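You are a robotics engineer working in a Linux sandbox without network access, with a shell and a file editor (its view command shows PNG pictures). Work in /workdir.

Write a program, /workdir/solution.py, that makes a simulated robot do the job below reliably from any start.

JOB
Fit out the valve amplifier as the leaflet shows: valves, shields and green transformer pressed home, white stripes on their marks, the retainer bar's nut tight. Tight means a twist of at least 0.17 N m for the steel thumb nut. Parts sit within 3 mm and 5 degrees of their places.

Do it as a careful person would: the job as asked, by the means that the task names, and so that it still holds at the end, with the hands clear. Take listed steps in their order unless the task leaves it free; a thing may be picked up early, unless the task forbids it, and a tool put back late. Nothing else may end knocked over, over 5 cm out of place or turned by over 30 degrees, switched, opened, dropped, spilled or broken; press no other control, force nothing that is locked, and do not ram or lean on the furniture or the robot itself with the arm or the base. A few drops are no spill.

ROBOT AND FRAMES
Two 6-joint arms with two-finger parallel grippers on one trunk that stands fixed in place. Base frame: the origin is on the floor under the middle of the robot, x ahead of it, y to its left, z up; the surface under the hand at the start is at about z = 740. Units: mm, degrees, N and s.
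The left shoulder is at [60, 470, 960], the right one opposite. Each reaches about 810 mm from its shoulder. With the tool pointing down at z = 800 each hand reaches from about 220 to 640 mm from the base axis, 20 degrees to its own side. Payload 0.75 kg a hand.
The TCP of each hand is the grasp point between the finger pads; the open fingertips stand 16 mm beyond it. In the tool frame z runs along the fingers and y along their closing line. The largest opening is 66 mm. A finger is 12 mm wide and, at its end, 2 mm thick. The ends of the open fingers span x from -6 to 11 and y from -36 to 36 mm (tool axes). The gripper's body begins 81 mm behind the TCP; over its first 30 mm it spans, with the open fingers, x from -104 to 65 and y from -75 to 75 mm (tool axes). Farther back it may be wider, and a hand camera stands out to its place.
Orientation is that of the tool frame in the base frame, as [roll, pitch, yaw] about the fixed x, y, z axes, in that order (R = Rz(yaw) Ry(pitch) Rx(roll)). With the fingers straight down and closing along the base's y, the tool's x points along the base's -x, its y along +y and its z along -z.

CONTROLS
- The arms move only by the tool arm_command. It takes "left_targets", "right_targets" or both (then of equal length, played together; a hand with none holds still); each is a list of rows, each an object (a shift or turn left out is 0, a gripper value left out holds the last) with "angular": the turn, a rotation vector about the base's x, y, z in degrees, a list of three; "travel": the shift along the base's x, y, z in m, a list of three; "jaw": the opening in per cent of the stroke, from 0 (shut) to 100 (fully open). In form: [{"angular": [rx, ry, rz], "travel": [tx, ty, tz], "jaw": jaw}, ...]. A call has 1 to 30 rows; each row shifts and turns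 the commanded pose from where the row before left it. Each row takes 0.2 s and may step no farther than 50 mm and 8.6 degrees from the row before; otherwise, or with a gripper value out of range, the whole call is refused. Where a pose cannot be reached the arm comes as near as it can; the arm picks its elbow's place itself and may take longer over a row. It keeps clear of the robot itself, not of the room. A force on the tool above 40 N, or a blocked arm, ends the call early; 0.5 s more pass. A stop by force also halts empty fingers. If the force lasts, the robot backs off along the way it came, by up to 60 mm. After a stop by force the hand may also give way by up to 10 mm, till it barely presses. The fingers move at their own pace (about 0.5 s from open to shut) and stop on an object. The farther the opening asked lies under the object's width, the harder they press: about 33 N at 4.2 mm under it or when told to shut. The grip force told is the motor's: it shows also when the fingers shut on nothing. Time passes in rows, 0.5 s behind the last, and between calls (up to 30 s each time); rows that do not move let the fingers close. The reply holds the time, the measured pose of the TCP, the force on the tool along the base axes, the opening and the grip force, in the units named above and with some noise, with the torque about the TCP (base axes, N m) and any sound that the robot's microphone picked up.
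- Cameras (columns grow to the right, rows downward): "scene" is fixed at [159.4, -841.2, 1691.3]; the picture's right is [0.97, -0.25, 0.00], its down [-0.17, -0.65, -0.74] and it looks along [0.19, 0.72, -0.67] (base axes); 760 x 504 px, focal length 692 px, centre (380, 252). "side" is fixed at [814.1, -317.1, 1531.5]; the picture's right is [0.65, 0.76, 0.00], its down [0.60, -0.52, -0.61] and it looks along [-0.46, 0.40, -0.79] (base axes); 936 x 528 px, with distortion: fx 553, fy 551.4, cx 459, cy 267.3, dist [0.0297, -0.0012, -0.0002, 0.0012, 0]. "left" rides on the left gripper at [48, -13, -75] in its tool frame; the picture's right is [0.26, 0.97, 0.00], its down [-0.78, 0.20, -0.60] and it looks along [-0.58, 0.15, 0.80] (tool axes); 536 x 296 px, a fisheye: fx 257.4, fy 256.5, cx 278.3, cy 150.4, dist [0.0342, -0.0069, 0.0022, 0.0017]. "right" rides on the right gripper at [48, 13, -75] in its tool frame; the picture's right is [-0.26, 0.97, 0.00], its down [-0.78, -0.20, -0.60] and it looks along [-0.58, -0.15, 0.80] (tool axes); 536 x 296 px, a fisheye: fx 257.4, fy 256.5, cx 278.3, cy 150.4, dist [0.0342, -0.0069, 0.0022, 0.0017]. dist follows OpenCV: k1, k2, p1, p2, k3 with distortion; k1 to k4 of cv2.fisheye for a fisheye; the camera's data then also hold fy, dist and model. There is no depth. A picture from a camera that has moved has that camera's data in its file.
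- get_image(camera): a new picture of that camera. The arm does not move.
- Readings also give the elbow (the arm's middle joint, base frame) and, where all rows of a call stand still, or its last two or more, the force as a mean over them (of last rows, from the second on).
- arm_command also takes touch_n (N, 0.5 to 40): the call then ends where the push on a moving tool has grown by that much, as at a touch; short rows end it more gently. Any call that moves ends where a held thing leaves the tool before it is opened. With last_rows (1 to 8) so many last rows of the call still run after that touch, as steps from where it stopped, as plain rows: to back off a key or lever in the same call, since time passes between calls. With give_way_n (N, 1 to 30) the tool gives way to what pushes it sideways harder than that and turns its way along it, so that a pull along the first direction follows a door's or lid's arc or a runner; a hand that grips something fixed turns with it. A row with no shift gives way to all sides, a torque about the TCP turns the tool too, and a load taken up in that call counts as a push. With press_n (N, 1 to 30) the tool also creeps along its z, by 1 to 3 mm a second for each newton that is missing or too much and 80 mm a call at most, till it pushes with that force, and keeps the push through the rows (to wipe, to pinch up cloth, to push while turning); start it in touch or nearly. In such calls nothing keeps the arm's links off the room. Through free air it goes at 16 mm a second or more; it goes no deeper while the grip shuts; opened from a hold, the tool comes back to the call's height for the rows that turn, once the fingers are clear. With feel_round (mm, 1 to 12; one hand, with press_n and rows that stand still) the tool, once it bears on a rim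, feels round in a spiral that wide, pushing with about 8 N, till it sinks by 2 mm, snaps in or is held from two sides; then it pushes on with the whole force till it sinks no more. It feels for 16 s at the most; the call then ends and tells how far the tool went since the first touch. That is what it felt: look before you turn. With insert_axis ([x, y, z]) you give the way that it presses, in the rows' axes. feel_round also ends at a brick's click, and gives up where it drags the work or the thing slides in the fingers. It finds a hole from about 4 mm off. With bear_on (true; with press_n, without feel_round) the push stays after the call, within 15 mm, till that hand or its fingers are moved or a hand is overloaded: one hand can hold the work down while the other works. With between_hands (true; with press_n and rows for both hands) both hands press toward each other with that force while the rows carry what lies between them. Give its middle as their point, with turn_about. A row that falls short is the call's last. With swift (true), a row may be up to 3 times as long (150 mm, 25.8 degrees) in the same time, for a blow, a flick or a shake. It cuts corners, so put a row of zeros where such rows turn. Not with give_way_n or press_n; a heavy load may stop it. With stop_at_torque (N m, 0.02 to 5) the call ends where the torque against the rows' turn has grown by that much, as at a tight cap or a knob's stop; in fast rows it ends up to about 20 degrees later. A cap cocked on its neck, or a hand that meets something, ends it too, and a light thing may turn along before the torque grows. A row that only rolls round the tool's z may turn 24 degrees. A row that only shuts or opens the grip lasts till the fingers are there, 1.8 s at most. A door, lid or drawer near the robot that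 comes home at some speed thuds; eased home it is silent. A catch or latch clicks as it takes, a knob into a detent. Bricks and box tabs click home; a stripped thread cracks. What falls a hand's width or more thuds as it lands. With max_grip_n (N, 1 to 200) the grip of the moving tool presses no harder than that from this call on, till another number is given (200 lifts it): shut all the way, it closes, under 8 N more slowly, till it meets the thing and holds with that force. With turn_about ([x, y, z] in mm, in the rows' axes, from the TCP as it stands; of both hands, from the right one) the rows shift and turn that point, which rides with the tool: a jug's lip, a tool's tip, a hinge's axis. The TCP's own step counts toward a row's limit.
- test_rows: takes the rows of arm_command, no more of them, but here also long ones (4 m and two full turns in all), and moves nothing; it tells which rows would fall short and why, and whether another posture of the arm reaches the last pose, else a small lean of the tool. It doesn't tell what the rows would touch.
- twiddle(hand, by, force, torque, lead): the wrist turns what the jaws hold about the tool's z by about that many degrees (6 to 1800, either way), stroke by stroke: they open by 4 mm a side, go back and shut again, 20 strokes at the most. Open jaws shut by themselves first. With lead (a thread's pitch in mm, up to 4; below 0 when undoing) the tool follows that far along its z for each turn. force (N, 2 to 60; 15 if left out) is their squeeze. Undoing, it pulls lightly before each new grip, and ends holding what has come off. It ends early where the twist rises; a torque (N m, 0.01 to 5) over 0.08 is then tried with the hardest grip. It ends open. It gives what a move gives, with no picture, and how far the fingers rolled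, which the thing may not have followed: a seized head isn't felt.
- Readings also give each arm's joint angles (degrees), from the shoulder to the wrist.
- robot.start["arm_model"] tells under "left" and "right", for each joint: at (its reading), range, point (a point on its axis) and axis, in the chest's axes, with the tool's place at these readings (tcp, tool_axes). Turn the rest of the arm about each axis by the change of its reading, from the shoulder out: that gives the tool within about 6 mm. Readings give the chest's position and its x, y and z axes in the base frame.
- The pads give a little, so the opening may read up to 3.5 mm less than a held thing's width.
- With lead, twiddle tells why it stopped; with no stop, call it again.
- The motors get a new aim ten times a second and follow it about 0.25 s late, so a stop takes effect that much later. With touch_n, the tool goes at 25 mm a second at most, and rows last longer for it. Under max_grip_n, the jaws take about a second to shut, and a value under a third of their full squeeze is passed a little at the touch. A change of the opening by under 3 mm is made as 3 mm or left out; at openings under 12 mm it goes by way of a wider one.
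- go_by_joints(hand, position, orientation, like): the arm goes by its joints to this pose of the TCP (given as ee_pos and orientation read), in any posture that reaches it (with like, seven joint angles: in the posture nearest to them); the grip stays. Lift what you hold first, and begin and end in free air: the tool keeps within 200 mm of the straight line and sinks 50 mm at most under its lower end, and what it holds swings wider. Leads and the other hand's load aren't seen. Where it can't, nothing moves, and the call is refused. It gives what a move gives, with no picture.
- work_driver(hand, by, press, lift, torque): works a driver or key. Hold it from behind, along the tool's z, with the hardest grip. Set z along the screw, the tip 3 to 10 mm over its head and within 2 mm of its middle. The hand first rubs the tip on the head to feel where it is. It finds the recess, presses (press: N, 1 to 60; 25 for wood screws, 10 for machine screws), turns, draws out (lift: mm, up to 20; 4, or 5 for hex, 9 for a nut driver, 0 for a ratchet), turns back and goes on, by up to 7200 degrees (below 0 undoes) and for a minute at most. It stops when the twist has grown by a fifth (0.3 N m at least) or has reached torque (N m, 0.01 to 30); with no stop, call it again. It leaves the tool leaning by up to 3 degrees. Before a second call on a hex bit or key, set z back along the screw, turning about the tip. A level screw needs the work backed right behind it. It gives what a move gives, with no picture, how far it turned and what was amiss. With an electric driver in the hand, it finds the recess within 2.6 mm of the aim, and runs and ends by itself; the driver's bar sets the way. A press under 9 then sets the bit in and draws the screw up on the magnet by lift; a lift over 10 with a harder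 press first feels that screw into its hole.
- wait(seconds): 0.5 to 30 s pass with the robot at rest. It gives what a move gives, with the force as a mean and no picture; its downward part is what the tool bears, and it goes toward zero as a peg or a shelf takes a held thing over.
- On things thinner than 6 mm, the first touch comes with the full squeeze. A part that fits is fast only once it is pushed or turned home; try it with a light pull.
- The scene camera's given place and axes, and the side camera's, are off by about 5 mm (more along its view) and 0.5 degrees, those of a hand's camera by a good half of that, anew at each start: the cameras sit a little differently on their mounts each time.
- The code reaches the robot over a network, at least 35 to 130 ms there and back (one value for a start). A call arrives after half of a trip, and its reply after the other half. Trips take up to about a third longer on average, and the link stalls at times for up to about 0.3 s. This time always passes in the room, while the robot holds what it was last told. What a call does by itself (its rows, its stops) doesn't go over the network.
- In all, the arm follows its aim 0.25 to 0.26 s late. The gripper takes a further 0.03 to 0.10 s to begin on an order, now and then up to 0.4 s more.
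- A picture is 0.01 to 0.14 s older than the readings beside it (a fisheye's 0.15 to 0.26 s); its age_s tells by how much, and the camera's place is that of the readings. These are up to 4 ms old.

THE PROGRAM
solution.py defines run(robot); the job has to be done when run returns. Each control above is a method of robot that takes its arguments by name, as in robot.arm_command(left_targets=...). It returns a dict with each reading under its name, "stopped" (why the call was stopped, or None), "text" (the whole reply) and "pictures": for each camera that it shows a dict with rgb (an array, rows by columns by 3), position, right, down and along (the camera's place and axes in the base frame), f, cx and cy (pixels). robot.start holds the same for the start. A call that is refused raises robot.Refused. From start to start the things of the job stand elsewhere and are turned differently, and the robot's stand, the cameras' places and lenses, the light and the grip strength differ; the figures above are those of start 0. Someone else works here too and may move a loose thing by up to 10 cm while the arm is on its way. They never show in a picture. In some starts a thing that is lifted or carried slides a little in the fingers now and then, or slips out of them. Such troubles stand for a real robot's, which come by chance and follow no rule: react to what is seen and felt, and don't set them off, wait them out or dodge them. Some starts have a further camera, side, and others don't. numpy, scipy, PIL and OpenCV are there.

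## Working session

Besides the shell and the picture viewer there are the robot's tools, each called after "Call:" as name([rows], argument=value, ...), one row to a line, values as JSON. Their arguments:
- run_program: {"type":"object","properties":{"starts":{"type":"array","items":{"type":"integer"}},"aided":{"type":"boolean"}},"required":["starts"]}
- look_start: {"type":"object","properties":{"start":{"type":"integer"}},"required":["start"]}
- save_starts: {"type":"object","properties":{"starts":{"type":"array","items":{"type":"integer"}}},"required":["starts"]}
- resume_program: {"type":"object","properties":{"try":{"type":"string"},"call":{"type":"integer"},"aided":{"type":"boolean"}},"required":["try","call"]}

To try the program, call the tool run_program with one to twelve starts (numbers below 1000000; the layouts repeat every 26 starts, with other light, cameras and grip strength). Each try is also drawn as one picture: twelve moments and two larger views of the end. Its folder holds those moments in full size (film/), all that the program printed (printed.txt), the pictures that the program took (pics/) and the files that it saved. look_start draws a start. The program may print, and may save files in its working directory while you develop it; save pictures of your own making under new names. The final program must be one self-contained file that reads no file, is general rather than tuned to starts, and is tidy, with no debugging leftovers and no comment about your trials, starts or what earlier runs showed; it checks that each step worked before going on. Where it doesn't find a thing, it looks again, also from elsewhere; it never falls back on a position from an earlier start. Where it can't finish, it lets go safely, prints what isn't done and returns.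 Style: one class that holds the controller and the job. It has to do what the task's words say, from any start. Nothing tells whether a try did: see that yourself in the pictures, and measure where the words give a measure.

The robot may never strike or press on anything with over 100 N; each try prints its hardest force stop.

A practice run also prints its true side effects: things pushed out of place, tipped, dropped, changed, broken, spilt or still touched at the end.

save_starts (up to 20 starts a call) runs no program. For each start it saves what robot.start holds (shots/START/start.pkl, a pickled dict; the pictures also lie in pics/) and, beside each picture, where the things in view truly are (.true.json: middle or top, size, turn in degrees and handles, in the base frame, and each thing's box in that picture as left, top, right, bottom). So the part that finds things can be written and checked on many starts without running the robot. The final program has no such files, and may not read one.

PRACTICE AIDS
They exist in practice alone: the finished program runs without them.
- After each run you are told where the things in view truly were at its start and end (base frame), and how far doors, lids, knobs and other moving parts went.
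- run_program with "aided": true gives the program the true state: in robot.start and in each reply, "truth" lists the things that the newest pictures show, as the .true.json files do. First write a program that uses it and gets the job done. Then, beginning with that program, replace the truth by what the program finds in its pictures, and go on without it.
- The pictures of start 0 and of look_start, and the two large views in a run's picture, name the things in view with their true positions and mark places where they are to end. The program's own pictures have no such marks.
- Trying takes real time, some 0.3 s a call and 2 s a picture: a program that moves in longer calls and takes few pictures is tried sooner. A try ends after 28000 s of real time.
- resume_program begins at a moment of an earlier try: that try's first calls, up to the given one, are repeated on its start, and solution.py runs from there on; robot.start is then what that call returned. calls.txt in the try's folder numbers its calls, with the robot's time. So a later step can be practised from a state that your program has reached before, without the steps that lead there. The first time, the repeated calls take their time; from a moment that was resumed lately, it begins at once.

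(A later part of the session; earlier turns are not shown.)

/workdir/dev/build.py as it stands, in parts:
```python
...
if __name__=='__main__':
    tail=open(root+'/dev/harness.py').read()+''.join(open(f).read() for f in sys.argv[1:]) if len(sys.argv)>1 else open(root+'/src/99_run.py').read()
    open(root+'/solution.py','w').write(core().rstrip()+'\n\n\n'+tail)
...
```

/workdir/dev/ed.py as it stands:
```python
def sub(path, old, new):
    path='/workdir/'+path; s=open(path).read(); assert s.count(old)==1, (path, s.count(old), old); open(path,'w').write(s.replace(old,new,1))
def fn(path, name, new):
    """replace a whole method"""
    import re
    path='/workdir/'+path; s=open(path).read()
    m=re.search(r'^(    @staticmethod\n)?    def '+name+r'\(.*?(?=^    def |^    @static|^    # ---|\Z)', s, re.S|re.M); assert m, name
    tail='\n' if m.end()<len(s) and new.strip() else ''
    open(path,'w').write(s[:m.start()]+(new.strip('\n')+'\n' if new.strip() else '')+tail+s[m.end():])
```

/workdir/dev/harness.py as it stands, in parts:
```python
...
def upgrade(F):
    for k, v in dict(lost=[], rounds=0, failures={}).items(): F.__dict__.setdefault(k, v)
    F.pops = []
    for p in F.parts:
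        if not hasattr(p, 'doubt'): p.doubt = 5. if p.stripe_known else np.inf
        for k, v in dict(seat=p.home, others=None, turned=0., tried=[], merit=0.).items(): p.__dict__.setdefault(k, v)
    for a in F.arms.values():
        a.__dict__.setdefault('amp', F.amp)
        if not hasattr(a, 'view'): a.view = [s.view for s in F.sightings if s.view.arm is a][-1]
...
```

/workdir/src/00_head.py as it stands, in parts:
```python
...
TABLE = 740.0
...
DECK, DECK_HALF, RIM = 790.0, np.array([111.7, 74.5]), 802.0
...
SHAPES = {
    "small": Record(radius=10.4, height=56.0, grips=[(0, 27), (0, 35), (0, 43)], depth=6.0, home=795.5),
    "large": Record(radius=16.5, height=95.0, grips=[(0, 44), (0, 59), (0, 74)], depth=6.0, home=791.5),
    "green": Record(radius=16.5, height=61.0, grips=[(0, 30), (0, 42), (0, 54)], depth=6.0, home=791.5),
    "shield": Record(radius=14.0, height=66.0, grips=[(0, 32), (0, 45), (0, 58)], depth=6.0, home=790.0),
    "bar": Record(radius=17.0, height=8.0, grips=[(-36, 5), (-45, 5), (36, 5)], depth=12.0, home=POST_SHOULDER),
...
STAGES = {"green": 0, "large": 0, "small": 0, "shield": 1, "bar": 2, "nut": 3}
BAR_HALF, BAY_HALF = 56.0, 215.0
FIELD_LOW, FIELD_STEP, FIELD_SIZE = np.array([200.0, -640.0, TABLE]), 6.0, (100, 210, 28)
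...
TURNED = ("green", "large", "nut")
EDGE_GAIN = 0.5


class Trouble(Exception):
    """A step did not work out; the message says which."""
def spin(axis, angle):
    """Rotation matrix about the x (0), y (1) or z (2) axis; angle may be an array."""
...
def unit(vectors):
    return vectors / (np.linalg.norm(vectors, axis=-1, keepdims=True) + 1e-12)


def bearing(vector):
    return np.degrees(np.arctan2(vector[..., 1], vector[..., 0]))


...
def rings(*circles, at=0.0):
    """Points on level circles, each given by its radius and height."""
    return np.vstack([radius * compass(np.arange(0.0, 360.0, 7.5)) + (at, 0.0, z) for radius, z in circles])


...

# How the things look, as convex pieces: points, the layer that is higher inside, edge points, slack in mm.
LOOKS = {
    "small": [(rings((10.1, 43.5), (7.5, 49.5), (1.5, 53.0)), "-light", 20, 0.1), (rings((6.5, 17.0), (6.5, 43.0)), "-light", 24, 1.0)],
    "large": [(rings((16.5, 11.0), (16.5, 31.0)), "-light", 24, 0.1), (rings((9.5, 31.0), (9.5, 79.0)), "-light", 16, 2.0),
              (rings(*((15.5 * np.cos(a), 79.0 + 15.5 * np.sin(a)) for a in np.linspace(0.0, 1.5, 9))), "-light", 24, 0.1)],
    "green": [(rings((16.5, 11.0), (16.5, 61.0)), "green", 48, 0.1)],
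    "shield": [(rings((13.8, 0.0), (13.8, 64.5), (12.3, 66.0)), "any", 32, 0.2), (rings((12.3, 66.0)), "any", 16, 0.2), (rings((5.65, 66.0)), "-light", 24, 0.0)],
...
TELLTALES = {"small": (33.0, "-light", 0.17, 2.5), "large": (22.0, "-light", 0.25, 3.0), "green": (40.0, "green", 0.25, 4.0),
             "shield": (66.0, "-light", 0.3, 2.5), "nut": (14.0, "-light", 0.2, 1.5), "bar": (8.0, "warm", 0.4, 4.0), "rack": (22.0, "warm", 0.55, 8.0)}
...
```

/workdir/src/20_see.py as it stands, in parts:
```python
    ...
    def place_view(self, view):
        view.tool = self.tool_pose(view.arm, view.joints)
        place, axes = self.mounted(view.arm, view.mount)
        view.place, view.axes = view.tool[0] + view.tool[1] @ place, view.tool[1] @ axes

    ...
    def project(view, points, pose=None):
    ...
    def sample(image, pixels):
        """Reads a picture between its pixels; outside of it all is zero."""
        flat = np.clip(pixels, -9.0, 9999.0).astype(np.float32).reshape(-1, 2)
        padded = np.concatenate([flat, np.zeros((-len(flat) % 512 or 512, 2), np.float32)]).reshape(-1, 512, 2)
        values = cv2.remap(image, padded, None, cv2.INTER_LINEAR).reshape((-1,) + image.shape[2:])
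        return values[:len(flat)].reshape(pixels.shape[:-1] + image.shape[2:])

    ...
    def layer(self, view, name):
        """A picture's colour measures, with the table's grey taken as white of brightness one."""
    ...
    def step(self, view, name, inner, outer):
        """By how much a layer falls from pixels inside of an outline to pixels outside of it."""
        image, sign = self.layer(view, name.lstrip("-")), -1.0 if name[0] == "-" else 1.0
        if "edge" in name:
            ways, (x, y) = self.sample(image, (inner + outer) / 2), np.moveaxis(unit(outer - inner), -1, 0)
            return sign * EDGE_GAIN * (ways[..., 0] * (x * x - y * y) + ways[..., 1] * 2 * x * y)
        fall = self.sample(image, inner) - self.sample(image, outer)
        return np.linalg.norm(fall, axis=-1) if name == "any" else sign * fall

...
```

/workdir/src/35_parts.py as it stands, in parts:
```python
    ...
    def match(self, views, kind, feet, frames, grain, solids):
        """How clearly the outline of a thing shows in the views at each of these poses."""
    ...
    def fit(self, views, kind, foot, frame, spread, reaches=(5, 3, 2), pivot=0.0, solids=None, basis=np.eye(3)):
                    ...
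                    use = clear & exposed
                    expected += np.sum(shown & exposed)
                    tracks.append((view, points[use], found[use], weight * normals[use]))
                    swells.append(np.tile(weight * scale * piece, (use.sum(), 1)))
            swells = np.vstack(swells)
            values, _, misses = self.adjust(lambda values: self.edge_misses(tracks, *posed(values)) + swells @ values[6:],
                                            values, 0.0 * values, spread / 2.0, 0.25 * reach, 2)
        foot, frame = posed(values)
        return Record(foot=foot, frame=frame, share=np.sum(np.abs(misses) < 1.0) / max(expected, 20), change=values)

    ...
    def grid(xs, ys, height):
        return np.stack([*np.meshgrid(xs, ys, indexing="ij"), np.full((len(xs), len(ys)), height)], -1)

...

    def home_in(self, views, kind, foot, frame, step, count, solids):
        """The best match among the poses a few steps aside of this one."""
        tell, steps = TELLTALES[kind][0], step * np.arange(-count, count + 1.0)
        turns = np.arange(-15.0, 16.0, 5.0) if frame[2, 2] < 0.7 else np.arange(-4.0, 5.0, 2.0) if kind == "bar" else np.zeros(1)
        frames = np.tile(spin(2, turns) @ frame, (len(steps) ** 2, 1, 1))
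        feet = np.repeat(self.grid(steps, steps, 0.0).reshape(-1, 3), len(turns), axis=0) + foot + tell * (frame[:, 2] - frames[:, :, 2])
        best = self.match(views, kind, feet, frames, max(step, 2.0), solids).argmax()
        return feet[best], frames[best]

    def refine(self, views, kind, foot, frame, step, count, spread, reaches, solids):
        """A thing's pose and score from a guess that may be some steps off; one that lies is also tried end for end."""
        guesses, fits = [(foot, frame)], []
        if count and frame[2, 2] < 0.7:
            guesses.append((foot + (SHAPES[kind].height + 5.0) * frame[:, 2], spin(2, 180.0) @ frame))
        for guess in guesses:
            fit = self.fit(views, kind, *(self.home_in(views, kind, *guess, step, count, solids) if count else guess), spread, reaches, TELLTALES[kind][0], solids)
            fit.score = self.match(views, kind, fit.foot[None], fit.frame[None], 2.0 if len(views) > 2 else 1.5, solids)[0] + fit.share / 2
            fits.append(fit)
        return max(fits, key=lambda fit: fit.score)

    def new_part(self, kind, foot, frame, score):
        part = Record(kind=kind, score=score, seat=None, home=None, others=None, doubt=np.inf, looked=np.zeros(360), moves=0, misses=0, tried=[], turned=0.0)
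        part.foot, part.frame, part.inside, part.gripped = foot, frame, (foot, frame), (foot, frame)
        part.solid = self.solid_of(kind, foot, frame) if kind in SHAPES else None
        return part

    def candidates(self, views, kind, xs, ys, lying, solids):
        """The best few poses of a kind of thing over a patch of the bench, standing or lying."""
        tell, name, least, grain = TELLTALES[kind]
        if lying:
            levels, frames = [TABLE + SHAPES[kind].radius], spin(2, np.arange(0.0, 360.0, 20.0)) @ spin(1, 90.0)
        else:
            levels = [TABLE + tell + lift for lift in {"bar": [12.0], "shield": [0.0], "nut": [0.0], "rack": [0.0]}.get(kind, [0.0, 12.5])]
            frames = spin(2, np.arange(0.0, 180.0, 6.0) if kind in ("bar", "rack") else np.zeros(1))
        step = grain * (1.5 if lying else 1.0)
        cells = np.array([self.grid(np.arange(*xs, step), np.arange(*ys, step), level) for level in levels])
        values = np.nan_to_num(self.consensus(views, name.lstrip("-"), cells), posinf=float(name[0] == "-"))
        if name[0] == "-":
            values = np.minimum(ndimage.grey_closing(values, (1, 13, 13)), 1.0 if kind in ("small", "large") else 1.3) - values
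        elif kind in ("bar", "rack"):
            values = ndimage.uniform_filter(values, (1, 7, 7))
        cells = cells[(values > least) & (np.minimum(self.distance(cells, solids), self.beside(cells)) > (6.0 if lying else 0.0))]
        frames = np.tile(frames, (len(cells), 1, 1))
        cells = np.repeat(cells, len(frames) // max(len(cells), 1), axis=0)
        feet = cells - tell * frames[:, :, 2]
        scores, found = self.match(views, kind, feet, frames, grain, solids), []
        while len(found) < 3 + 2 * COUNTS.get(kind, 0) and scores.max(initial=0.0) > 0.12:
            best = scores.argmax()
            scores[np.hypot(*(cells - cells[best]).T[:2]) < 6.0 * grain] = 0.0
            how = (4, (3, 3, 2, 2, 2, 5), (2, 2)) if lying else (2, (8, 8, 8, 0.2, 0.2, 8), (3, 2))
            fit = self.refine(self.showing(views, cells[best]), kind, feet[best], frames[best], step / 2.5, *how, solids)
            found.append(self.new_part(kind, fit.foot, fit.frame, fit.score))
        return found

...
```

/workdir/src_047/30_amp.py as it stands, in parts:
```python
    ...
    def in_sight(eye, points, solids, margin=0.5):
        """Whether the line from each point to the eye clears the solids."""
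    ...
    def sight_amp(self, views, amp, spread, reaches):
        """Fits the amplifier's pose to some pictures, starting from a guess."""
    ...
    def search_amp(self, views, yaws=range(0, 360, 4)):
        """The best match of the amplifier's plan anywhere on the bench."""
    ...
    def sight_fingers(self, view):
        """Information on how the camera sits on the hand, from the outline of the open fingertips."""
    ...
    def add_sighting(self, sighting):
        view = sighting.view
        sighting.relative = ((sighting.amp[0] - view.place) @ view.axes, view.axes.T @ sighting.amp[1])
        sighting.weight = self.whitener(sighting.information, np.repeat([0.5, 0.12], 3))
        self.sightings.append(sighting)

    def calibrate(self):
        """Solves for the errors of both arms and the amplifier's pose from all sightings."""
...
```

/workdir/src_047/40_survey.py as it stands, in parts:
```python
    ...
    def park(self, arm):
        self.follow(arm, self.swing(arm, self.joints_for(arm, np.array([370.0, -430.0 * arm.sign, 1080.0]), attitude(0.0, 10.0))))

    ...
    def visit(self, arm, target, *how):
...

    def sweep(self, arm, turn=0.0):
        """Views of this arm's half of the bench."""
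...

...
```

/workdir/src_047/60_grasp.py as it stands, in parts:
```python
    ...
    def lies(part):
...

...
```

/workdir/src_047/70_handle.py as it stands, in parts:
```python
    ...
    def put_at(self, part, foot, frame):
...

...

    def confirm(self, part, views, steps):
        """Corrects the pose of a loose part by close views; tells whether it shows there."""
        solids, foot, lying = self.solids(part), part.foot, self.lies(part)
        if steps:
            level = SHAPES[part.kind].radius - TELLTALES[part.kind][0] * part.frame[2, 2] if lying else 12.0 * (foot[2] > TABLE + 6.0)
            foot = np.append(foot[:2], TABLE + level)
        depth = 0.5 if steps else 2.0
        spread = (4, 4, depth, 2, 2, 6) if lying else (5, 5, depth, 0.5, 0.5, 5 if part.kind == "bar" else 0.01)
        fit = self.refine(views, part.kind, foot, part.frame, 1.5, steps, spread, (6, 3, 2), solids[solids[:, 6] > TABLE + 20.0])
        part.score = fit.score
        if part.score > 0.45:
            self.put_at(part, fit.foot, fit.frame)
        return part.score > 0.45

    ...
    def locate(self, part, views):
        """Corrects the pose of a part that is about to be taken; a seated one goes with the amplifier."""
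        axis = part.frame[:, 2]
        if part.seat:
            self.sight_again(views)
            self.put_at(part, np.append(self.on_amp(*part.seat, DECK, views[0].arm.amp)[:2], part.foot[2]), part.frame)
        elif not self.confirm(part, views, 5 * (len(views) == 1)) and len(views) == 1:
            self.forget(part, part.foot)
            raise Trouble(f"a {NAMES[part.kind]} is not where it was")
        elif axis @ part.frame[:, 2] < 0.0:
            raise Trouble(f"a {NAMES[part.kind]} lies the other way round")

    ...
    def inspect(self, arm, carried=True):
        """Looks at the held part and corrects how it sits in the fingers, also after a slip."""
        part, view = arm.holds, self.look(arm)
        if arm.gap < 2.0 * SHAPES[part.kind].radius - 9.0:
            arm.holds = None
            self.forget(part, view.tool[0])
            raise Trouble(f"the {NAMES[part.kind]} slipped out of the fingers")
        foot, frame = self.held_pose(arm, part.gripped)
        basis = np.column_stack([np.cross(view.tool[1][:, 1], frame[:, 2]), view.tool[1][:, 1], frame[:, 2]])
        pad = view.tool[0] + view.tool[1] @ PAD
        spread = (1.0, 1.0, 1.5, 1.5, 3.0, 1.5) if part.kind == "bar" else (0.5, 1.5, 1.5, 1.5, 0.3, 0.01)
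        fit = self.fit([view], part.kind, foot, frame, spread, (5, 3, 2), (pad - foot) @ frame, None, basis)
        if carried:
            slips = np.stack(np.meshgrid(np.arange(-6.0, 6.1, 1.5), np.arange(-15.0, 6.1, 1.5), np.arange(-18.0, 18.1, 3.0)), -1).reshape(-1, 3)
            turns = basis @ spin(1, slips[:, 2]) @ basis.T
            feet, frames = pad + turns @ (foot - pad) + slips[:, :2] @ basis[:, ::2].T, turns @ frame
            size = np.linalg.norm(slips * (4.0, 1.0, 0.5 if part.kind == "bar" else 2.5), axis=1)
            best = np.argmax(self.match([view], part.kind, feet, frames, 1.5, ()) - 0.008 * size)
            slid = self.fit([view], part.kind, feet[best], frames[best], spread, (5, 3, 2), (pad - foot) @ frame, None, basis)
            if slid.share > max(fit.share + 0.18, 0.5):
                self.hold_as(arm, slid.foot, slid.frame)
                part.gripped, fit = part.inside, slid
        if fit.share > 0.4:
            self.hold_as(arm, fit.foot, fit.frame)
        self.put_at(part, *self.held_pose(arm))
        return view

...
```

```bash
cd /workdir/dev; export PYTHONPATH=$PYTHONPATH:.; python3 - <<'E'
from ed import *
s=open('/workdir/src/00_head.py').read()
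a=s.index('    "small": [(rings((10.1'); b=s.index('    "green": [(rings((16.5, 11.0), (16.5, 61.0))')
s=s[:a]+'''    "small": [(rings((10.1, 44.0), (7.5, 50.0), (1.5, 52.8)), "edge", 32, 0.1), (rings((10.4, 7.0), (10.4, 44.0)), "edge", 40, 0.1),
              (rings((6.0, 15.0), (6.0, 39.0)), "edge", 28, 1.0), (rings((6.0, 15.0), (6.0, 39.0)), "-light", 16, 1.0),
              (rings((4.5, 51.4), (1.5, 52.8)), "-edge", 16, 3.0)],
    "large": [(rings(*((15.5 * np.cos(a), 79.0 + 15.5 * np.sin(a)) for a in np.linspace(0.0, 1.5, 9))), "edge", 32, 0.1),
              (rings((15.8, 33.0), (15.8, 79.0)), "edge", 32, 0.1), (rings((9.5, 31.0), (9.5, 79.0)), "-light", 16, 2.0),
              (rings((16.5, 11.0), (16.5, 31.0)), "-light", 24, 0.1), (rings((16.5, 11.0), (16.5, 31.0)), "edge", 24, 0.1)],
'''+s[b:]
s=s.replace('EDGE_GAIN = 0.5\n','')
s=s.replace('''# How the things look, as convex pieces: points, the layer that is higher inside, edge points, slack in mm.
''','''# How the things look, as convex pieces: points, the layer that is higher inside, edge points, slack in mm.
# Glass and mirrors have edges of either sign; a valve's cap comes first, as it hides what lies behind it.
''')
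open('/workdir/src/00_head.py','w').write(s)
sub('src/20_see.py','sign * EDGE_GAIN * (ways[..., 0] * (x * x - y * y) + ways[..., 1] * 2 * x * y)','sign * (ways[..., 0] * (x * x - y * y) / 2 + ways[..., 1] * x * y)')
fn('src/35_parts.py','home_in','''
    def home_in(self, views, kind, foot, frame, step, count, solids):
        """The best match among the poses a few steps aside of this one; the nearer ones are preferred a little."""
        tell, steps = TELLTALES[kind][0], step * np.arange(-count, count + 1.0)
        turns = np.arange(-15.0, 16.0, 5.0) if frame[2, 2] < 0.7 else np.arange(-4.0, 5.0, 2.0) if kind == "bar" else np.zeros(1)
        frames = np.tile(spin(2, turns) @ frame, (len(steps) ** 2, 1, 1))
        shifts = np.repeat(self.grid(steps, steps, 0.0).reshape(-1, 3), len(turns), axis=0)
        feet = foot + shifts + tell * (frame[:, 2] - frames[:, :, 2])
        best = np.argmax(self.match(views, kind, feet, frames, max(step, 2.0), solids) - 0.006 * np.linalg.norm(shifts, axis=1))
        return feet[best], frames[best]

    def cap_signs(self, views, foot, frame, solids):
        """Evidence that a lying small valve has its cap where this pose has it: that end is the darker one."""
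        patch = self.grid(np.linspace(17.5, 22.0, 4), np.linspace(-5.0, 5.0, 5), 0.0).reshape(-1, 3) @ spin(2, bearing(frame[:, 2])).T
        middle, total = foot + SMALL_MIDDLE * frame[:, 2], 0.0
        for view in views:
            shades = []
            for points in (middle + patch, middle - patch):
                pixels = self.project(view, points)
                seen = (self.sample(self.layer(view, "open"), pixels) > 0.99) & self.in_sight(view.place, points, solids)
                shades += [np.log(np.median(self.sample(self.layer(view, "light"), pixels[seen])) + 0.1)] if seen.mean() > 0.6 else []
            trust = (1.0 - (unit(middle - view.place) @ frame[:, 2]) ** 2) ** 3 * min(200.0 / np.linalg.norm(middle - view.place), 1.5)
            total += trust * np.clip(shades[1] - shades[0], -0.4, 0.4) if len(shades) == 2 else 0.0
        return total
''')
fn('src/35_parts.py','refine','''
    def refine(self, views, kind, foot, frame, step, count, spread, solids, sense=0.0):
        """A thing's pose and score from a guess that may be some steps off.

        One that lies is also tried end for end; `sense` is the evidence so far that it lies the guessed way round."""
        guesses, fits, lying = [(foot, frame, sense)], [], frame[2, 2] < 0.7
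        if lying:
            guesses.append((foot + (2.0 * SMALL_MIDDLE if kind == "small" else SHAPES[kind].height + 5.0) * frame[:, 2], spin(2, 180.0) @ frame, -sense))
        for *guess, sense in guesses:
            fit = self.fit(views, kind, *self.home_in(views, kind, *guess, step, count, solids), spread, (3, 2), TELLTALES[kind][0], solids)
            fit.sense = sense + (self.cap_signs(views, fit.foot, fit.frame, solids) if lying and kind == "small" else 0.0)
            fits.append(fit)
        best = max(fits, key=lambda fit: fit.score + fit.sense)
        best.sense = best.sense + best.score - np.mean([fit.score + fit.sense for fit in fits])
        return best
''')
sub('src/35_parts.py','''        return Record(foot=foot, frame=frame, share=np.sum(np.abs(misses) < 1.0) / max(expected, 20), change=values)''',
'''        share = np.sum(np.abs(misses) < 1.0) / max(expected, 20)
        score = self.match(views, kind, foot[None], frame[None], 2.0 if len(views) > 2 else 1.5, () if solids is None else solids)[0] + share / 2
        return Record(foot=foot, frame=frame, share=share, score=score, change=values)''')
sub('src/35_parts.py','''            how = (4, (3, 3, 2, 2, 2, 5), (2, 2)) if lying else (2, (8, 8, 8, 0.2, 0.2, 8), (3, 2))
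''','''            how = (4, (3, 3, 2, 2, 2, 5)) if lying else (2, (8, 8, 8, 0.2, 0.2, 8))
''')
sub('src/35_parts.py','found.append(self.new_part(kind, fit.foot, fit.frame, fit.score))','found.append(self.new_part(kind, fit.foot, fit.frame, fit.score, fit.sense))')
sub('src/35_parts.py','''    def new_part(self, kind, foot, frame, score):
        part = Record(kind=kind, score=score, seat=None,''','''    def new_part(self, kind, foot, frame, score, sense=0.0):
        part = Record(kind=kind, score=score, sense=sense, seat=None,''')
sub('src/00_head.py','BAR_HALF, BAY_HALF = 56.0, 215.0','BAR_HALF, BAY_HALF, SMALL_MIDDLE = 56.0, 215.0, 27.0')
fn('src/70_handle.py','confirm','''
    def confirm(self, part, views, steps):
        """Corrects the pose of a loose part by close views; tells whether it shows there."""
        solids, lying, depth = self.solids(part), self.lies(part), 2.0 if len(views) > 1 else 0.5
        level = SHAPES[part.kind].radius - TELLTALES[part.kind][0] * part.frame[2, 2] if lying else 12.0 * (part.foot[2] > TABLE + 6.0)
        spread = (4, 4, depth, 2, 2, 6) if lying else (5, 5, depth, 0.5, 0.5, 5 if part.kind == "bar" else 0.01)
        fit = self.refine(views, part.kind, np.append(part.foot[:2], TABLE + level), part.frame, 1.5, steps, spread, solids[solids[:, 6] > TABLE + 20.0], part.sense)
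        part.score = fit.score
        if part.score > 0.45:
            part.sense = fit.sense
            self.put_at(part, fit.foot, fit.frame)
        return part.score > 0.45
''')
sub('src/70_handle.py','self.confirm(part, views, 5 * (len(views) == 1))','self.confirm(part, views, 5 if len(views) == 1 else 3)')
sub('src/70_handle.py','if slid.share > max(fit.share + 0.18, 0.5):','if slid.share > max(fit.share + 0.125, 0.5) and slid.score > fit.score + 0.2:')
sub('dev/harness.py',"tried=[], merit=0.)","tried=[], merit=0., sense=0.3)")
E
python3 t20.py 031_start1 031_start4 032_start6 032_start14 032_start15 032_start17 > /tmp/a1.txt 2>&1 & python3 t20.py 032_start18 047_start27 047_start30 047_start40 031_start3 031_start5 > /tmp/a2.txt 2>&1; wait; cat /tmp/a1.txt /tmp/a2.txt
```

```text
031_start1 11 ba 4/1.09 gr 3/1.32 la 3/0.96 la 3/0.94 sh 2/1.18 sh 2/1.17 sh 2/1.08 sm 2/1.01 sm 3/0.77 sm 3/0.72 LY66 nu 2/1.04 23s 342MB
031_start4 11 ba 1/1.09 gr 2/1.18 la 1/0.96 la 2/0.92 sh 1/1.27 sh 1/1.23 sh 2/1.18 sm 1/1.00 sm 1/0.93 sm 1/0.76 LY107 nu 1/1.22 30s 352MB
032_start6 11 ba 2/1.03 gr 2/1.09 la 2/1.10 la 1/0.79 sh 2/1.18 sh 2/1.07 sh 2/1.01 sm 1/0.84 LY-1 sm 1/0.79 LY-52 sm 3/0.77 LY-9 nu 2/1.04 37s 375MB
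032_start14 11 ba 2/1.06 gr 1/1.19 la 1/0.82 la 4/0.81 sh 1/1.20 sh 1/1.20 sh 2/1.19 sm 1/0.92 sm 2/0.82 sm 4/0.72 LY-25 nu 4/1.06 36s 375MB
032_start15 11 ba 2/1.12 gr 2/1.28 la 2/0.99 la 4/0.98 sh 2/1.19 sh 2/1.16 sh 1/0.95 sm 2/0.78 sm 3/0.74 sm 4/0.61 LY41 nu 2/1.13 28s 375MB
032_start17 11 ba 1/1.13 gr 1/1.19 la 1/1.02 la 1/0.98 sh 1/1.22 sh 1/1.22 sh 1/1.13 sm 1/0.99 sm 0/0.99 sm 2/0.63 LY-85 nu 1/1.16 31s 392MB
032_start18 11 ba 1/1.12 gr 2/1.21 la 2/0.92 la 2/0.77 sh 1/1.08 sh 2/1.00 sh 1/0.97 sm 1/0.86 sm 2/0.82 sm 3/0.71 LY150 nu 1/1.19 30s 348MB
047_start27 6 gr 8/0.84 sh 2/1.06 sh 3/0.76 sh 2/0.70 sm 2/0.59 nu 2/0.89 57s 612MB
047_start30 11 ba 1/1.06 gr 2/1.17 la 1/0.97 la 2/0.93 sh 1/1.26 sh 1/1.25 sh 1/1.23 sm 1/1.00 sm 1/0.94 sm 1/0.75 LY107 nu 2/1.21 34s 612MB
047_start40 11 ba 1/1.10 gr 1/1.24 la 1/0.85 la 3/0.85 sh 2/1.27 sh 1/1.25 sh 1/1.18 sm 1/0.95 sm 2/0.86 sm 3/0.80 LY-25 nu 3/1.13 34s 612MB
031_start3 11 ba 3/1.04 gr 2/1.35 la 3/1.05 la 1/1.01 sh 2/1.19 sh 1/1.16 sh 1/1.13 sm 2/0.88 sm 3/0.85 sm 1/0.85 nu 5/0.00 30s 612MB
031_start5 11 ba 1/1.13 gr 2/1.20 la 1/1.08 la 1/1.05 sh 1/1.24 sh 1/1.21 sh 0/1.12 sm 1/0.98 sm 1/0.84 sm 1/0.78 nu 6/0.00 23s 612MB
```

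```bash
cd /workdir/dev; export PYTHONPATH=$PYTHONPATH:.; cat t22.py; python3 t22.py $(cd /workdir/runs; ls -d 04[47]_* 032_*) 2>&1 | cut -c1-200 | head -60
```

```text
from lib import *
for p in sys.argv[1:]:
    for f in sorted(glob.glob(f'/workdir/runs/{p}/survey.pkl')):
        F,d=get(f); upgrade(F); V=d['views']; s=sno(f)
        a=[t for t in things(s) if t['name']=='valve amplifier'][0]
        m=F.calibrate()
        nt=sum(len(x.tips) for x in F.arms.values()); ms=m[6*nt:].reshape(-1,6)
        print(f.split('/')[-2],'amp',F.amp[0][:2].round(0),round(bearing(F.amp[1][:,0]),1),'true',a['centre'][:2],a['yaw'],'n',[sum(g.view.arm is x for g in F.sightings) for x in F.arms.values()],'tips',[len(x.tips) for x in F.arms.values()],'rms',[round(float(np.sqrt(np.mean(ms[[g.view.arm is x for g in F.sightings]]**2))),2) for x in F.arms.values()])
        for x in F.arms.values(): print('    ',x.side,x.error.round(1))
numpy/_core/fromnumeric.py:3860: RuntimeWarning: Mean of empty slice.
  return _methods._mean(a, axis=axis, dtype=dtype,
numpy/_core/_methods.py:144: RuntimeWarning: invalid value encountered in scalar divide
  ret = ret.dtype.type(ret / rcount)
032_start10 amp [545. -44.] -13.6 true [549.0, -38.0] -13.0 n [10, 14] tips [3, 3] rms [0.82, 0.72]
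     left [ 1.3  0.5 -0.5 -1.9 -0.5  2.3 -0.2  0.4  0.3  0.3  1.   1.5 -0.2  0.3  0. ]
     right [ 0.5 -0.   0.1 -3.   1.8  0.2 -0.2  0.2 -0.1 -0.1 -0.1 -2.1 -0.  -0.4  0. ]
032_start14 amp [508.  33.] -82.6 true [511.0, 34.0] -82.0 n [13, 12] tips [3, 3] rms [0.73, 0.54]
     left [-0.2  0.  -0.2  1.   0.8 -3.8 -0.1 -0.1  0.2 -1.4  3.1  3.4  0.2 -0.1 -0. ]
     right [-0.1  0.   0.1 -0.   0.9 -0.6 -0.2  0.   0.1  1.1  1.2  1.3  0.2 -0.1 -0.2]
032_start15 amp [567. -10.] -173.8 true [571.0, -12.0] -174.0 n [12, 13] tips [3, 3] rms [0.62, 0.69]
     left [-0.8 -0.1  0.1  1.7  2.   1.5 -0.3  0.4  0.1 -0.6 -1.5 -6.9  0.2  0.   0. ]
     right [ 1.2  0.2 -0.  -2.7  0.1  2.1  0.1 -0.6  0.1 -2.1 -0.1 -7.6 -0.2 -0.2 -0.2]
032_start16 amp [554.  64.] -175.5 true [558.0, 61.0] -176.0 n [16, 11] tips [3, 3] rms [0.84, 0.83]
     left [-0.2  0.3 -0.2 -0.2  2.2 -2.4 -0.3 -0.2  0.3 -0.4 -0.3 -0.6  0.1 -0.   0.1]
     right [ 0.8  0.7 -1.2 -1.4  1.6  2.9  0.1 -0.1  0.   4.8  3.1 -5.2  0.1  0.1 -0. ]
032_start17 amp [473. 110.] -173.5 true [473.0, 109.0] -174.0 n [12, 9] tips [3, 3] rms [1.04, 0.83]
     left [-0.3 -0.1  0.3  0.3 -0.3 -2.6  0.   0.5  0.4 -0.9 -2.3  5.1 -0.   0.3  0.1]
     right [-0.3 -0.  -0.   0.9  0.2  7.4 -0.6  0.2  0.1 -3.7 -1.3  0.2 -0.1  0.1  0.1]
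032_start18 amp [432. 162.] -88.3 true [436.0, 163.0] -88.0 n [11, 8] tips [3, 3] rms [1.09, 0.49]
     left [-1.4 -0.3  0.4  3.9  0.4 -1.3  0.2 -0.2  0.3  0.8 -0.2  2.  -0.1 -0.   0.1]
     right [ 0.1 -0.4  0.7 -0.1 -0.  -5.  -0.1 -0.2  0.1 -0.7 -0.8 -2.5  0.   0.3  0.3]
032_start6 amp [526. 150.] -85.4 true [526.0, 155.0] -85.0 n [14, 10] tips [3, 3] rms [1.13, 1.0]
     left [ 1.7  0.1  0.1 -3.2 -1.6  0.8 -0.5 -0.2  1.2 -0.1 -2.1 -3.  -0.1  0.2 -0. ]
     right [ 0.3  0.4  0.  -2.3  0.7 -0.9 -0.6  0.3  0.1  2.1 -1.1  7.4 -0.1 -0.2  0.1]
032_start7 amp [483. 173.] 170.9 true [483.0, 169.0] 170.0 n [12, 9] tips [3, 3] rms [1.34, 1.0]
     left [-1.1  0.   0.2  1.3  0.6 -0.8  0.6 -0.4  0.3 -1.8  3.9 -4.2 -0.1  0.  -0.1]
     right [-0.6 -0.2  0.4  2.7 -1.2 -1.4 -1.2  0.4  0.7 -3.7 -1.7 -1.1 -0.  -0.1 -0. ]
044_start0 amp [455.  55.] -93.0 true [461.0, 57.0] -93.0 n [11, 9] tips [3, 3] rms [0.97, 0.83]
     left [-1.  -0.4  0.3  3.1  0.9  3.4 -0.2  0.5  0.2 -1.1 -0.1 -6.  -0.2  0.1  0. ]
     right [ 0.4  0.1  0.1 -1.8  1.8 -0.1 -1.2 -0.   0.8 -0.4  1.5  2.   0.   0.1 -0.1]
044_start1 amp [496. 156.] 76.2 true [495.0, 150.0] 76.0 n [13, 8] tips [3, 3] rms [1.08, 0.76]
     left [ 0.  -0.   0.3 -2.1  0.6  1.4 -0.3  0.1  1.  -2.5  2.2  1.1 -0.3  0.1  0.4]
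     right [-0.1  0.2 -0.8  1.6 -0.6  1.2  0.2 -0.1 -0.1  0.7  1.2 -2.5  0.1  0.2  0.1]
044_start2 amp [438. 155.] -89.2 true [445.0, 156.0] -89.0 n [11, 8] tips [3, 3] rms [1.3, 0.62]
     left [-1.  -0.3  0.5  2.8  1.4  1.5  0.7 -0.6  0.3 -0.2  0.2  0.8 -0.1 -0.  -0.2]
     right [-0.7 -0.6  0.7  2.1  1.4 -0.5 -0.4 -0.4  0.4 -2.6  0.4 -1.8 -0.1  0.4  0.1]
044_start3 amp [500. 117.] -88.6 true [502.0, 114.0] -89.0 n [13, 11] tips [3, 3] rms [0.92, 0.8]
     left [-0.9  0.1 -0.2  1.   1.3  0.7 -0.7  0.6  0.2 -1.8 -0.7 -2.   0.2  0.2 -0.1]
     right [ 1.5  0.5 -0.9 -2.5 -0.9 -1.9  0.1 -0.3 -0.   3.9 -1.4 -3.  -0.3  0.3  0.3]
044_start4 amp [442.  36.] -88.1 true [443.0, 32.0] -89.0 n [11, 10] tips [3, 3] rms [0.82, 0.63]
     left [-0.7 -0.3  0.5  0.3  0.8 -3.2 -0.1 -0.3  0.6 -1.8 -2.9  3.6 -0.1 -0.1 -0.2]
     right [ 1.3  0.3 -0.4 -1.6 -1.7 -1.4  0.1  0.  -0.   1.3  0.2  1.3 -0.  -0.1 -0.2]
044_start5 amp [468.  -8.] 87.8 true [471.0, -9.0] 88.0 n [13, 11] tips [3, 3] rms [0.79, 0.6]
     left [-0.4 -0.2  0.4  0.8  1.  -1.6 -0.2 -0.2  0.5 -1.3 -1.4  1.6 -0.3  0.   0.1]
     right [-0.8  0.  -0.1  2.7  1.1 -2.5 -0.  -0.6  0.   3.5 -0.3  2.9 -0.1 -0.1  0.1]
044_start7 amp [484. 173.] 170.8 true [483.0, 169.0] 170.0 n [11, 9] tips [3, 3] rms [1.18, 1.33]
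     left [-1.   0.1  0.1  1.4  0.6 -0.8  0.4 -0.2  0.5 -1.8  3.8 -4.2 -0.1  0.  -0.1]
     right [-0.6 -0.3  0.4  2.7 -1.1 -1.4 -0.8  0.2 -0.  -3.7 -1.8 -1.  -0.1 -0.1 -0. ]
044_start8 amp [521.  94.] 73.2 true [519.0, 95.0] 73.0 n [13, 10] tips [3, 3] rms [0.79, 0.89]
     left [-1.4 -0.4  0.8  3.7 -0.7 -1.1  0.5 -0.6  0.9  2.   1.3  0.2 -0.5 -0.1 -0.2]
     right [-0.9 -0.5  0.3  2.4 -0.7 -0.   1.  -0.4 -1.4  2.6 -1.7 -7.2  0.2 -0.   0. ]
047_start27 amp [496. 156.] 76.2 true [495.0, 150.0] 76.0 n [13, 0] tips [3, 3] rms [1.05, nan]
     left [-0.  -0.1  0.4 -2.   0.5  1.4  0.   0.1  0.7  3.1  1.4  5.9 -0.2  0.2 -0.3]
     right [ 0.   0.   0.   0.   0.   0.   0.   0.   0.  -4.2  2.9 -7.  -0.1 -0.  -0. ]
047_start29 amp [500. 117.] -88.6 true [502.0, 114.0] -89.0 n [13, 10] tips [3, 3] rms [0.81, 0.68]
     left [-0.9 -0.  -0.1  1.   1.3  0.6 -0.6  0.4  0.8  3.2  0.6  1.4 -0.2 -0.1  0.1]
     right [ 1.4  0.4 -0.7 -2.6 -1.1 -2.   0.3  0.1 -0.2 -1.   1.4  2.7  0.3 -0.   0.1]
047_start30 amp [442.  35.] -88.1 true [443.0, 32.0] -89.0 n [11, 11] tips [3, 3] rms [1.02, 0.66]
     left [-0.7 -0.2  0.4  0.3  0.7 -3.1 -0.5  0.5  0.3  0.5 -1.5  1.4  0.   0.1 -0. ]
```

```bash
cd /workdir/dev; export PYTHONPATH=$PYTHONPATH:.; python3 - <<'E'
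from ed import *
fn('src/40_survey.py','circle_round','''
    def circle_round(self, arm, target, aside=0.0):
        """Views of one place from four sides."""
        outward, views = bearing(target - arm.shoulder), []
        for turn, lean, distance in ((55, -10, 270), (15, 35, 240), (-35, 25, 250), (-60, -10, 270)):
            views += self.visit(arm, target, outward - (turn + aside) * arm.sign, lean, distance, 24.0)
        return views

    def sure_sightings(self, views):
        """The sightings of the amplifier, one for each view, that leave no doubt."""
        sightings = []
        for view in views:
            self.place_view(view)
            guess = self.search_amp([view], bearing(self.amp[1][:, 0]) + np.arange(-8.0, 9.0, 4.0))
            sightings.append(self.sight_amp([view], guess, (10, 3), (6, 3, 2, 1.5)))
            view.layers.clear()
        return [sighting for sighting in sightings if sighting.share > 0.75 and sighting.count > 100]

    def look_over(self, arm):
        """Views of the bench and round the amplifier, till this arm has sighted it often enough."""
        views = self.sweep(arm)
        for view in views[::4]:
            self.sight_fingers(view)
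        self.amp = self.amp if self.sightings else self.search_amp(views)
        sure = self.sure_sightings(views)
        for aside in (0.0, 18.0, -18.0):
            self.amp = min((one.amp for one in sure), key=lambda amp: sum(np.linalg.norm(other.amp[0] - amp[0]) for other in sure), default=self.amp)
            more = self.circle_round(arm, np.append(self.amp[0][:2], DECK), aside)
            views, sure = views + more, sure + self.sure_sightings(more)
            if len(sure) >= 6:
                break
            self.amp = self.search_amp(more or views)
        for sighting in sure:
            if np.linalg.norm(sighting.amp[0] - np.median([other.amp[0] for other in sure], axis=0)) < 45.0:
                self.add_sighting(sighting)
        self.park(arm)
        return views
''')
fn('src/40_survey.py','survey','''
    def survey(self):
        """Looks the bench over with both hands, finds the amplifier and calibrates the arms on it."""
        self.park(self.arms["right"])
        views = [view for arm in self.arms.values() for view in self.look_over(arm)]
        if not self.sightings:
            raise Trouble("the amplifier was not found")
        self.calibrate()
        self.calibrate()
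        for view in views:
            self.place_view(view)
        return views
''')
E
sed -n 1,12p ../src/40_survey.py; cat feas3.py; cat why.py
```

```text
    # ---------------------------------------------------------------- the survey

    def park(self, arm):
        self.follow(arm, self.swing(arm, self.joints_for(arm, np.array([370.0, -430.0 * arm.sign, 1080.0]), attitude(0.0, 10.0))))

    def viewpoint(self, arm, target, heading, lean, distance, off=20.0):
        """Joint angles from which the camera has the target above the fingers, leaning no more than needed."""
        outward = bearing(target - arm.shoulder)
        for share in np.linspace(0.0, 1.0, 21):
            axes = attitude(heading + share * wrap(outward - heading), lean + share * (45.0 - lean))
            place = target - axes @ (distance * spin(1, -off)[:, 2] + (48.0, 0.0, -75.0))
from lib import *
DIRS={(1,555):65,(4,323):106,(6,611):-10,(6,406):2,(6,394):-51,(14,389):-23,(15,382):38,(17,530):-83,(18,338):150}
def world(s,flip=False):
    F,d=get('/workdir/runs/031_start0/survey.pkl'); F.parts=[]; upgrade(F); F.sightings=[]; F.field[:]=99
    for a in F.arms.values(): a.error[:]=0
    th=things(s); a=[t for t in th if t['name']=='valve amplifier'][0]
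    F.amp=(np.array([*a['centre'][:2],DECK])-spin(2,a['yaw'])@(0,1,0),spin(2,a['yaw'])); F.fixtures=[]
    for t in th:
        k=KIND.get(t['name']); c=np.array(t['centre'],float); z=t['size']
        if k in SHAPES:
            fr=spin(2,t['yaw']-90*(k in STRIPES)) if t['tilt']<45 else spin(2,DIRS[s,int(c[0])]+180*flip)@spin(1,90)
            p=F.new_part(k,c-fr[:,2]*SHAPES[k].height/2,fr,1.); p.doubt=3. if k in STRIPES else np.inf; F.parts.append(p)
        elif k=='rest': F.fixtures.append(np.array([*c[:2],t['yaw'],z[0]/2,z[1]/2,0,TABLE+20]))
        elif t['name']!='valve amplifier': F.fixtures.append(np.array([*c[:2],t['yaw'],z[0]/2,z[1]/2,0,t['foot_top_z'][1]]))
    if not any(t['name']=='valve rack' for t in th) or not any(t['name']=='wooden rest' for t in th):
        sv=[p for p in SURV if sno(p)==s]
        if sv:
            G,d=get(sv[0]); G.parts=[]; G.fixtures=[]; G.find_bench(d['views']); G.find_fixtures(d['views']); dy=wrap(bearing(G.amp[1][:,0])-a['yaw'])
            if not any(t['name']=='valve rack' for t in th):
                for r in G.fixtures: r[:2]+=(F.amp[0]-G.amp[0])[:2]; F.fixtures.append(r)
        b=F.loose('bar')[0]; F.fixtures.append(np.array([*b.foot[:2], bearing(b.frame[:, 0]), 20.0, 24.0, 0.0, TABLE + 20.0]))
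    P=np.array([p.foot for p in F.parts]); F.middle=(P[:,1].min()+P[:,1].max())/2; F.back=P[:,0].max()+45; F.front=237 if P[:,0].min()<310 else 290
    return F
def plot(F,k=1.3):
    im=np.full((int(520*k),int(600*k),3),255,np.uint8)
    px=lambda p:(int((F.middle+300-p[1])*k),int((720-p[0])*k))
    for r in F.solids():
        R=spin(2,r[2])[:2,:2]; pts=np.array([px(r[:2]+R@(np.array([sx*r[3],sy*r[4]])+r[5]*compass(np.array(a))[:2])) for sx,sy,a0 in ((1,1,0),(-1,1,90),(-1,-1,180),(1,-1,270)) for a in np.arange(a0,a0+91.,30)])
        cv2.polylines(im,[pts],True,(0,0,0))
    for p in F.parts:
        cv2.putText(im,p.kind[:2],px(p.foot),0,.45,(200,0,0)); cv2.line(im,px(p.foot),px(p.foot+p.frame[:,2]*56),(0,0,255))
    cv2.line(im,px((F.front,-900)),px((F.front,900)),(0,160,0))
    return im
def simulate(F):
    out=[]; worst=99
    for k,q in F.steps():
        if not F.loose(k): out.append(k+' none'); continue
        for _ in range(8):
            m=F.next_move(k,q); p=m.part
            if m.merit<-50: out.append('STUCK '+p.kind); worst=-99; F.put_at(p,*F.home_pose(k,q)); p.home=p.seat=q; break
            ax=p.frame.T@m.axes; lean=np.degrees(np.arctan2(np.cross(ax[:, 1], UP) @ ax[:, 2], -ax[2, 2]))
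            out.append('%s%s%s%s %.0f/%.0f'%('>' if m.aside else '',p.kind[:2],'_'*int(p.frame[2,2]<.7),m.arm.side[0].upper()+'_'*bool(m.aside and m.aside[1][2,2]<.7),m.merit,lean)); worst=min(worst,m.merit)
            F.put_at(p,*(m.aside or F.home_pose(k,q))); p.moves+=1
            if not m.aside: p.home=p.seat=q; break
    return worst,out
if __name__=='__main__':
  for s in map(int,sys.argv[1:]):
    t0=time.process_time(); F=world(s%100,s>=100); worst,out=simulate(F)
    print(s,'%.0fs yaw%.0f WORST %.1f'%(time.process_time()-t0,bearing(F.amp[1][:,0]),worst),' | '.join(out),flush=True)
from feas3 import *
def why(F,p,solids=None,n=4):
    solids=F.solids(*F.loose()) if solids is None else solids
    for T in F.tables_of(p,solids):
        arm=T.arm; order=np.argsort(-T.merit,axis=None)[:n]
        for o in order:
            i=np.unravel_index(o,T.merit.shape)
            if T.merit[i]<-50: break
            P,A=T.places[i],T.axes[i]; j,st=F.inverse(arm,P,A); fing=P+F.finger_cloud(2*SHAPES[p.kind].radius+OPENING)@A.T; body=P+F.body@A.T
            df=[F.distance(fing,[s]).min() for s in solids]; db=[F.distance(body,[s]).min() for s in solids]
            k=np.argmin(db); kb=F.distance(body,[solids[k]]).argmin()
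            print(p.kind,arm.side,'merit %.1f'%T.merit[i],'grip',i[0],'lean',LEANS[i[1]],'z',A[:,2].round(2),'y',A[:,1].round(2),'stretch %.0f'%st,'j',j.round(0),'finger %.1f'%min(df),solids[np.argmin(df)][[0,1,6]].round(0),'body %.1f'%min(db),solids[k][[0,1,6]].round(0),F.body[kb].round(0),'room f %.1f b %.1f'%(F.room(fing,solids[:1]).min(),F.room(body,solids[:1]).min()),'clear %.1f'%F.clearance(arm,P,A,2*SHAPES[p.kind].radius+OPENING,solids))
if __name__=='__main__':
    F=world(3); why(F,F.loose('nut')[0]); why(F,max(F.loose('small'),key=lambda p:p.foot[1]))
    F=world(1); why(F,[p for p in F.loose() if F.lies(p)][0])
    F=world(6); why(F,max(F.loose('small'),key=lambda p:p.foot[0])); why(F,max(F.loose('large'),key=lambda p:p.foot[0]))
```

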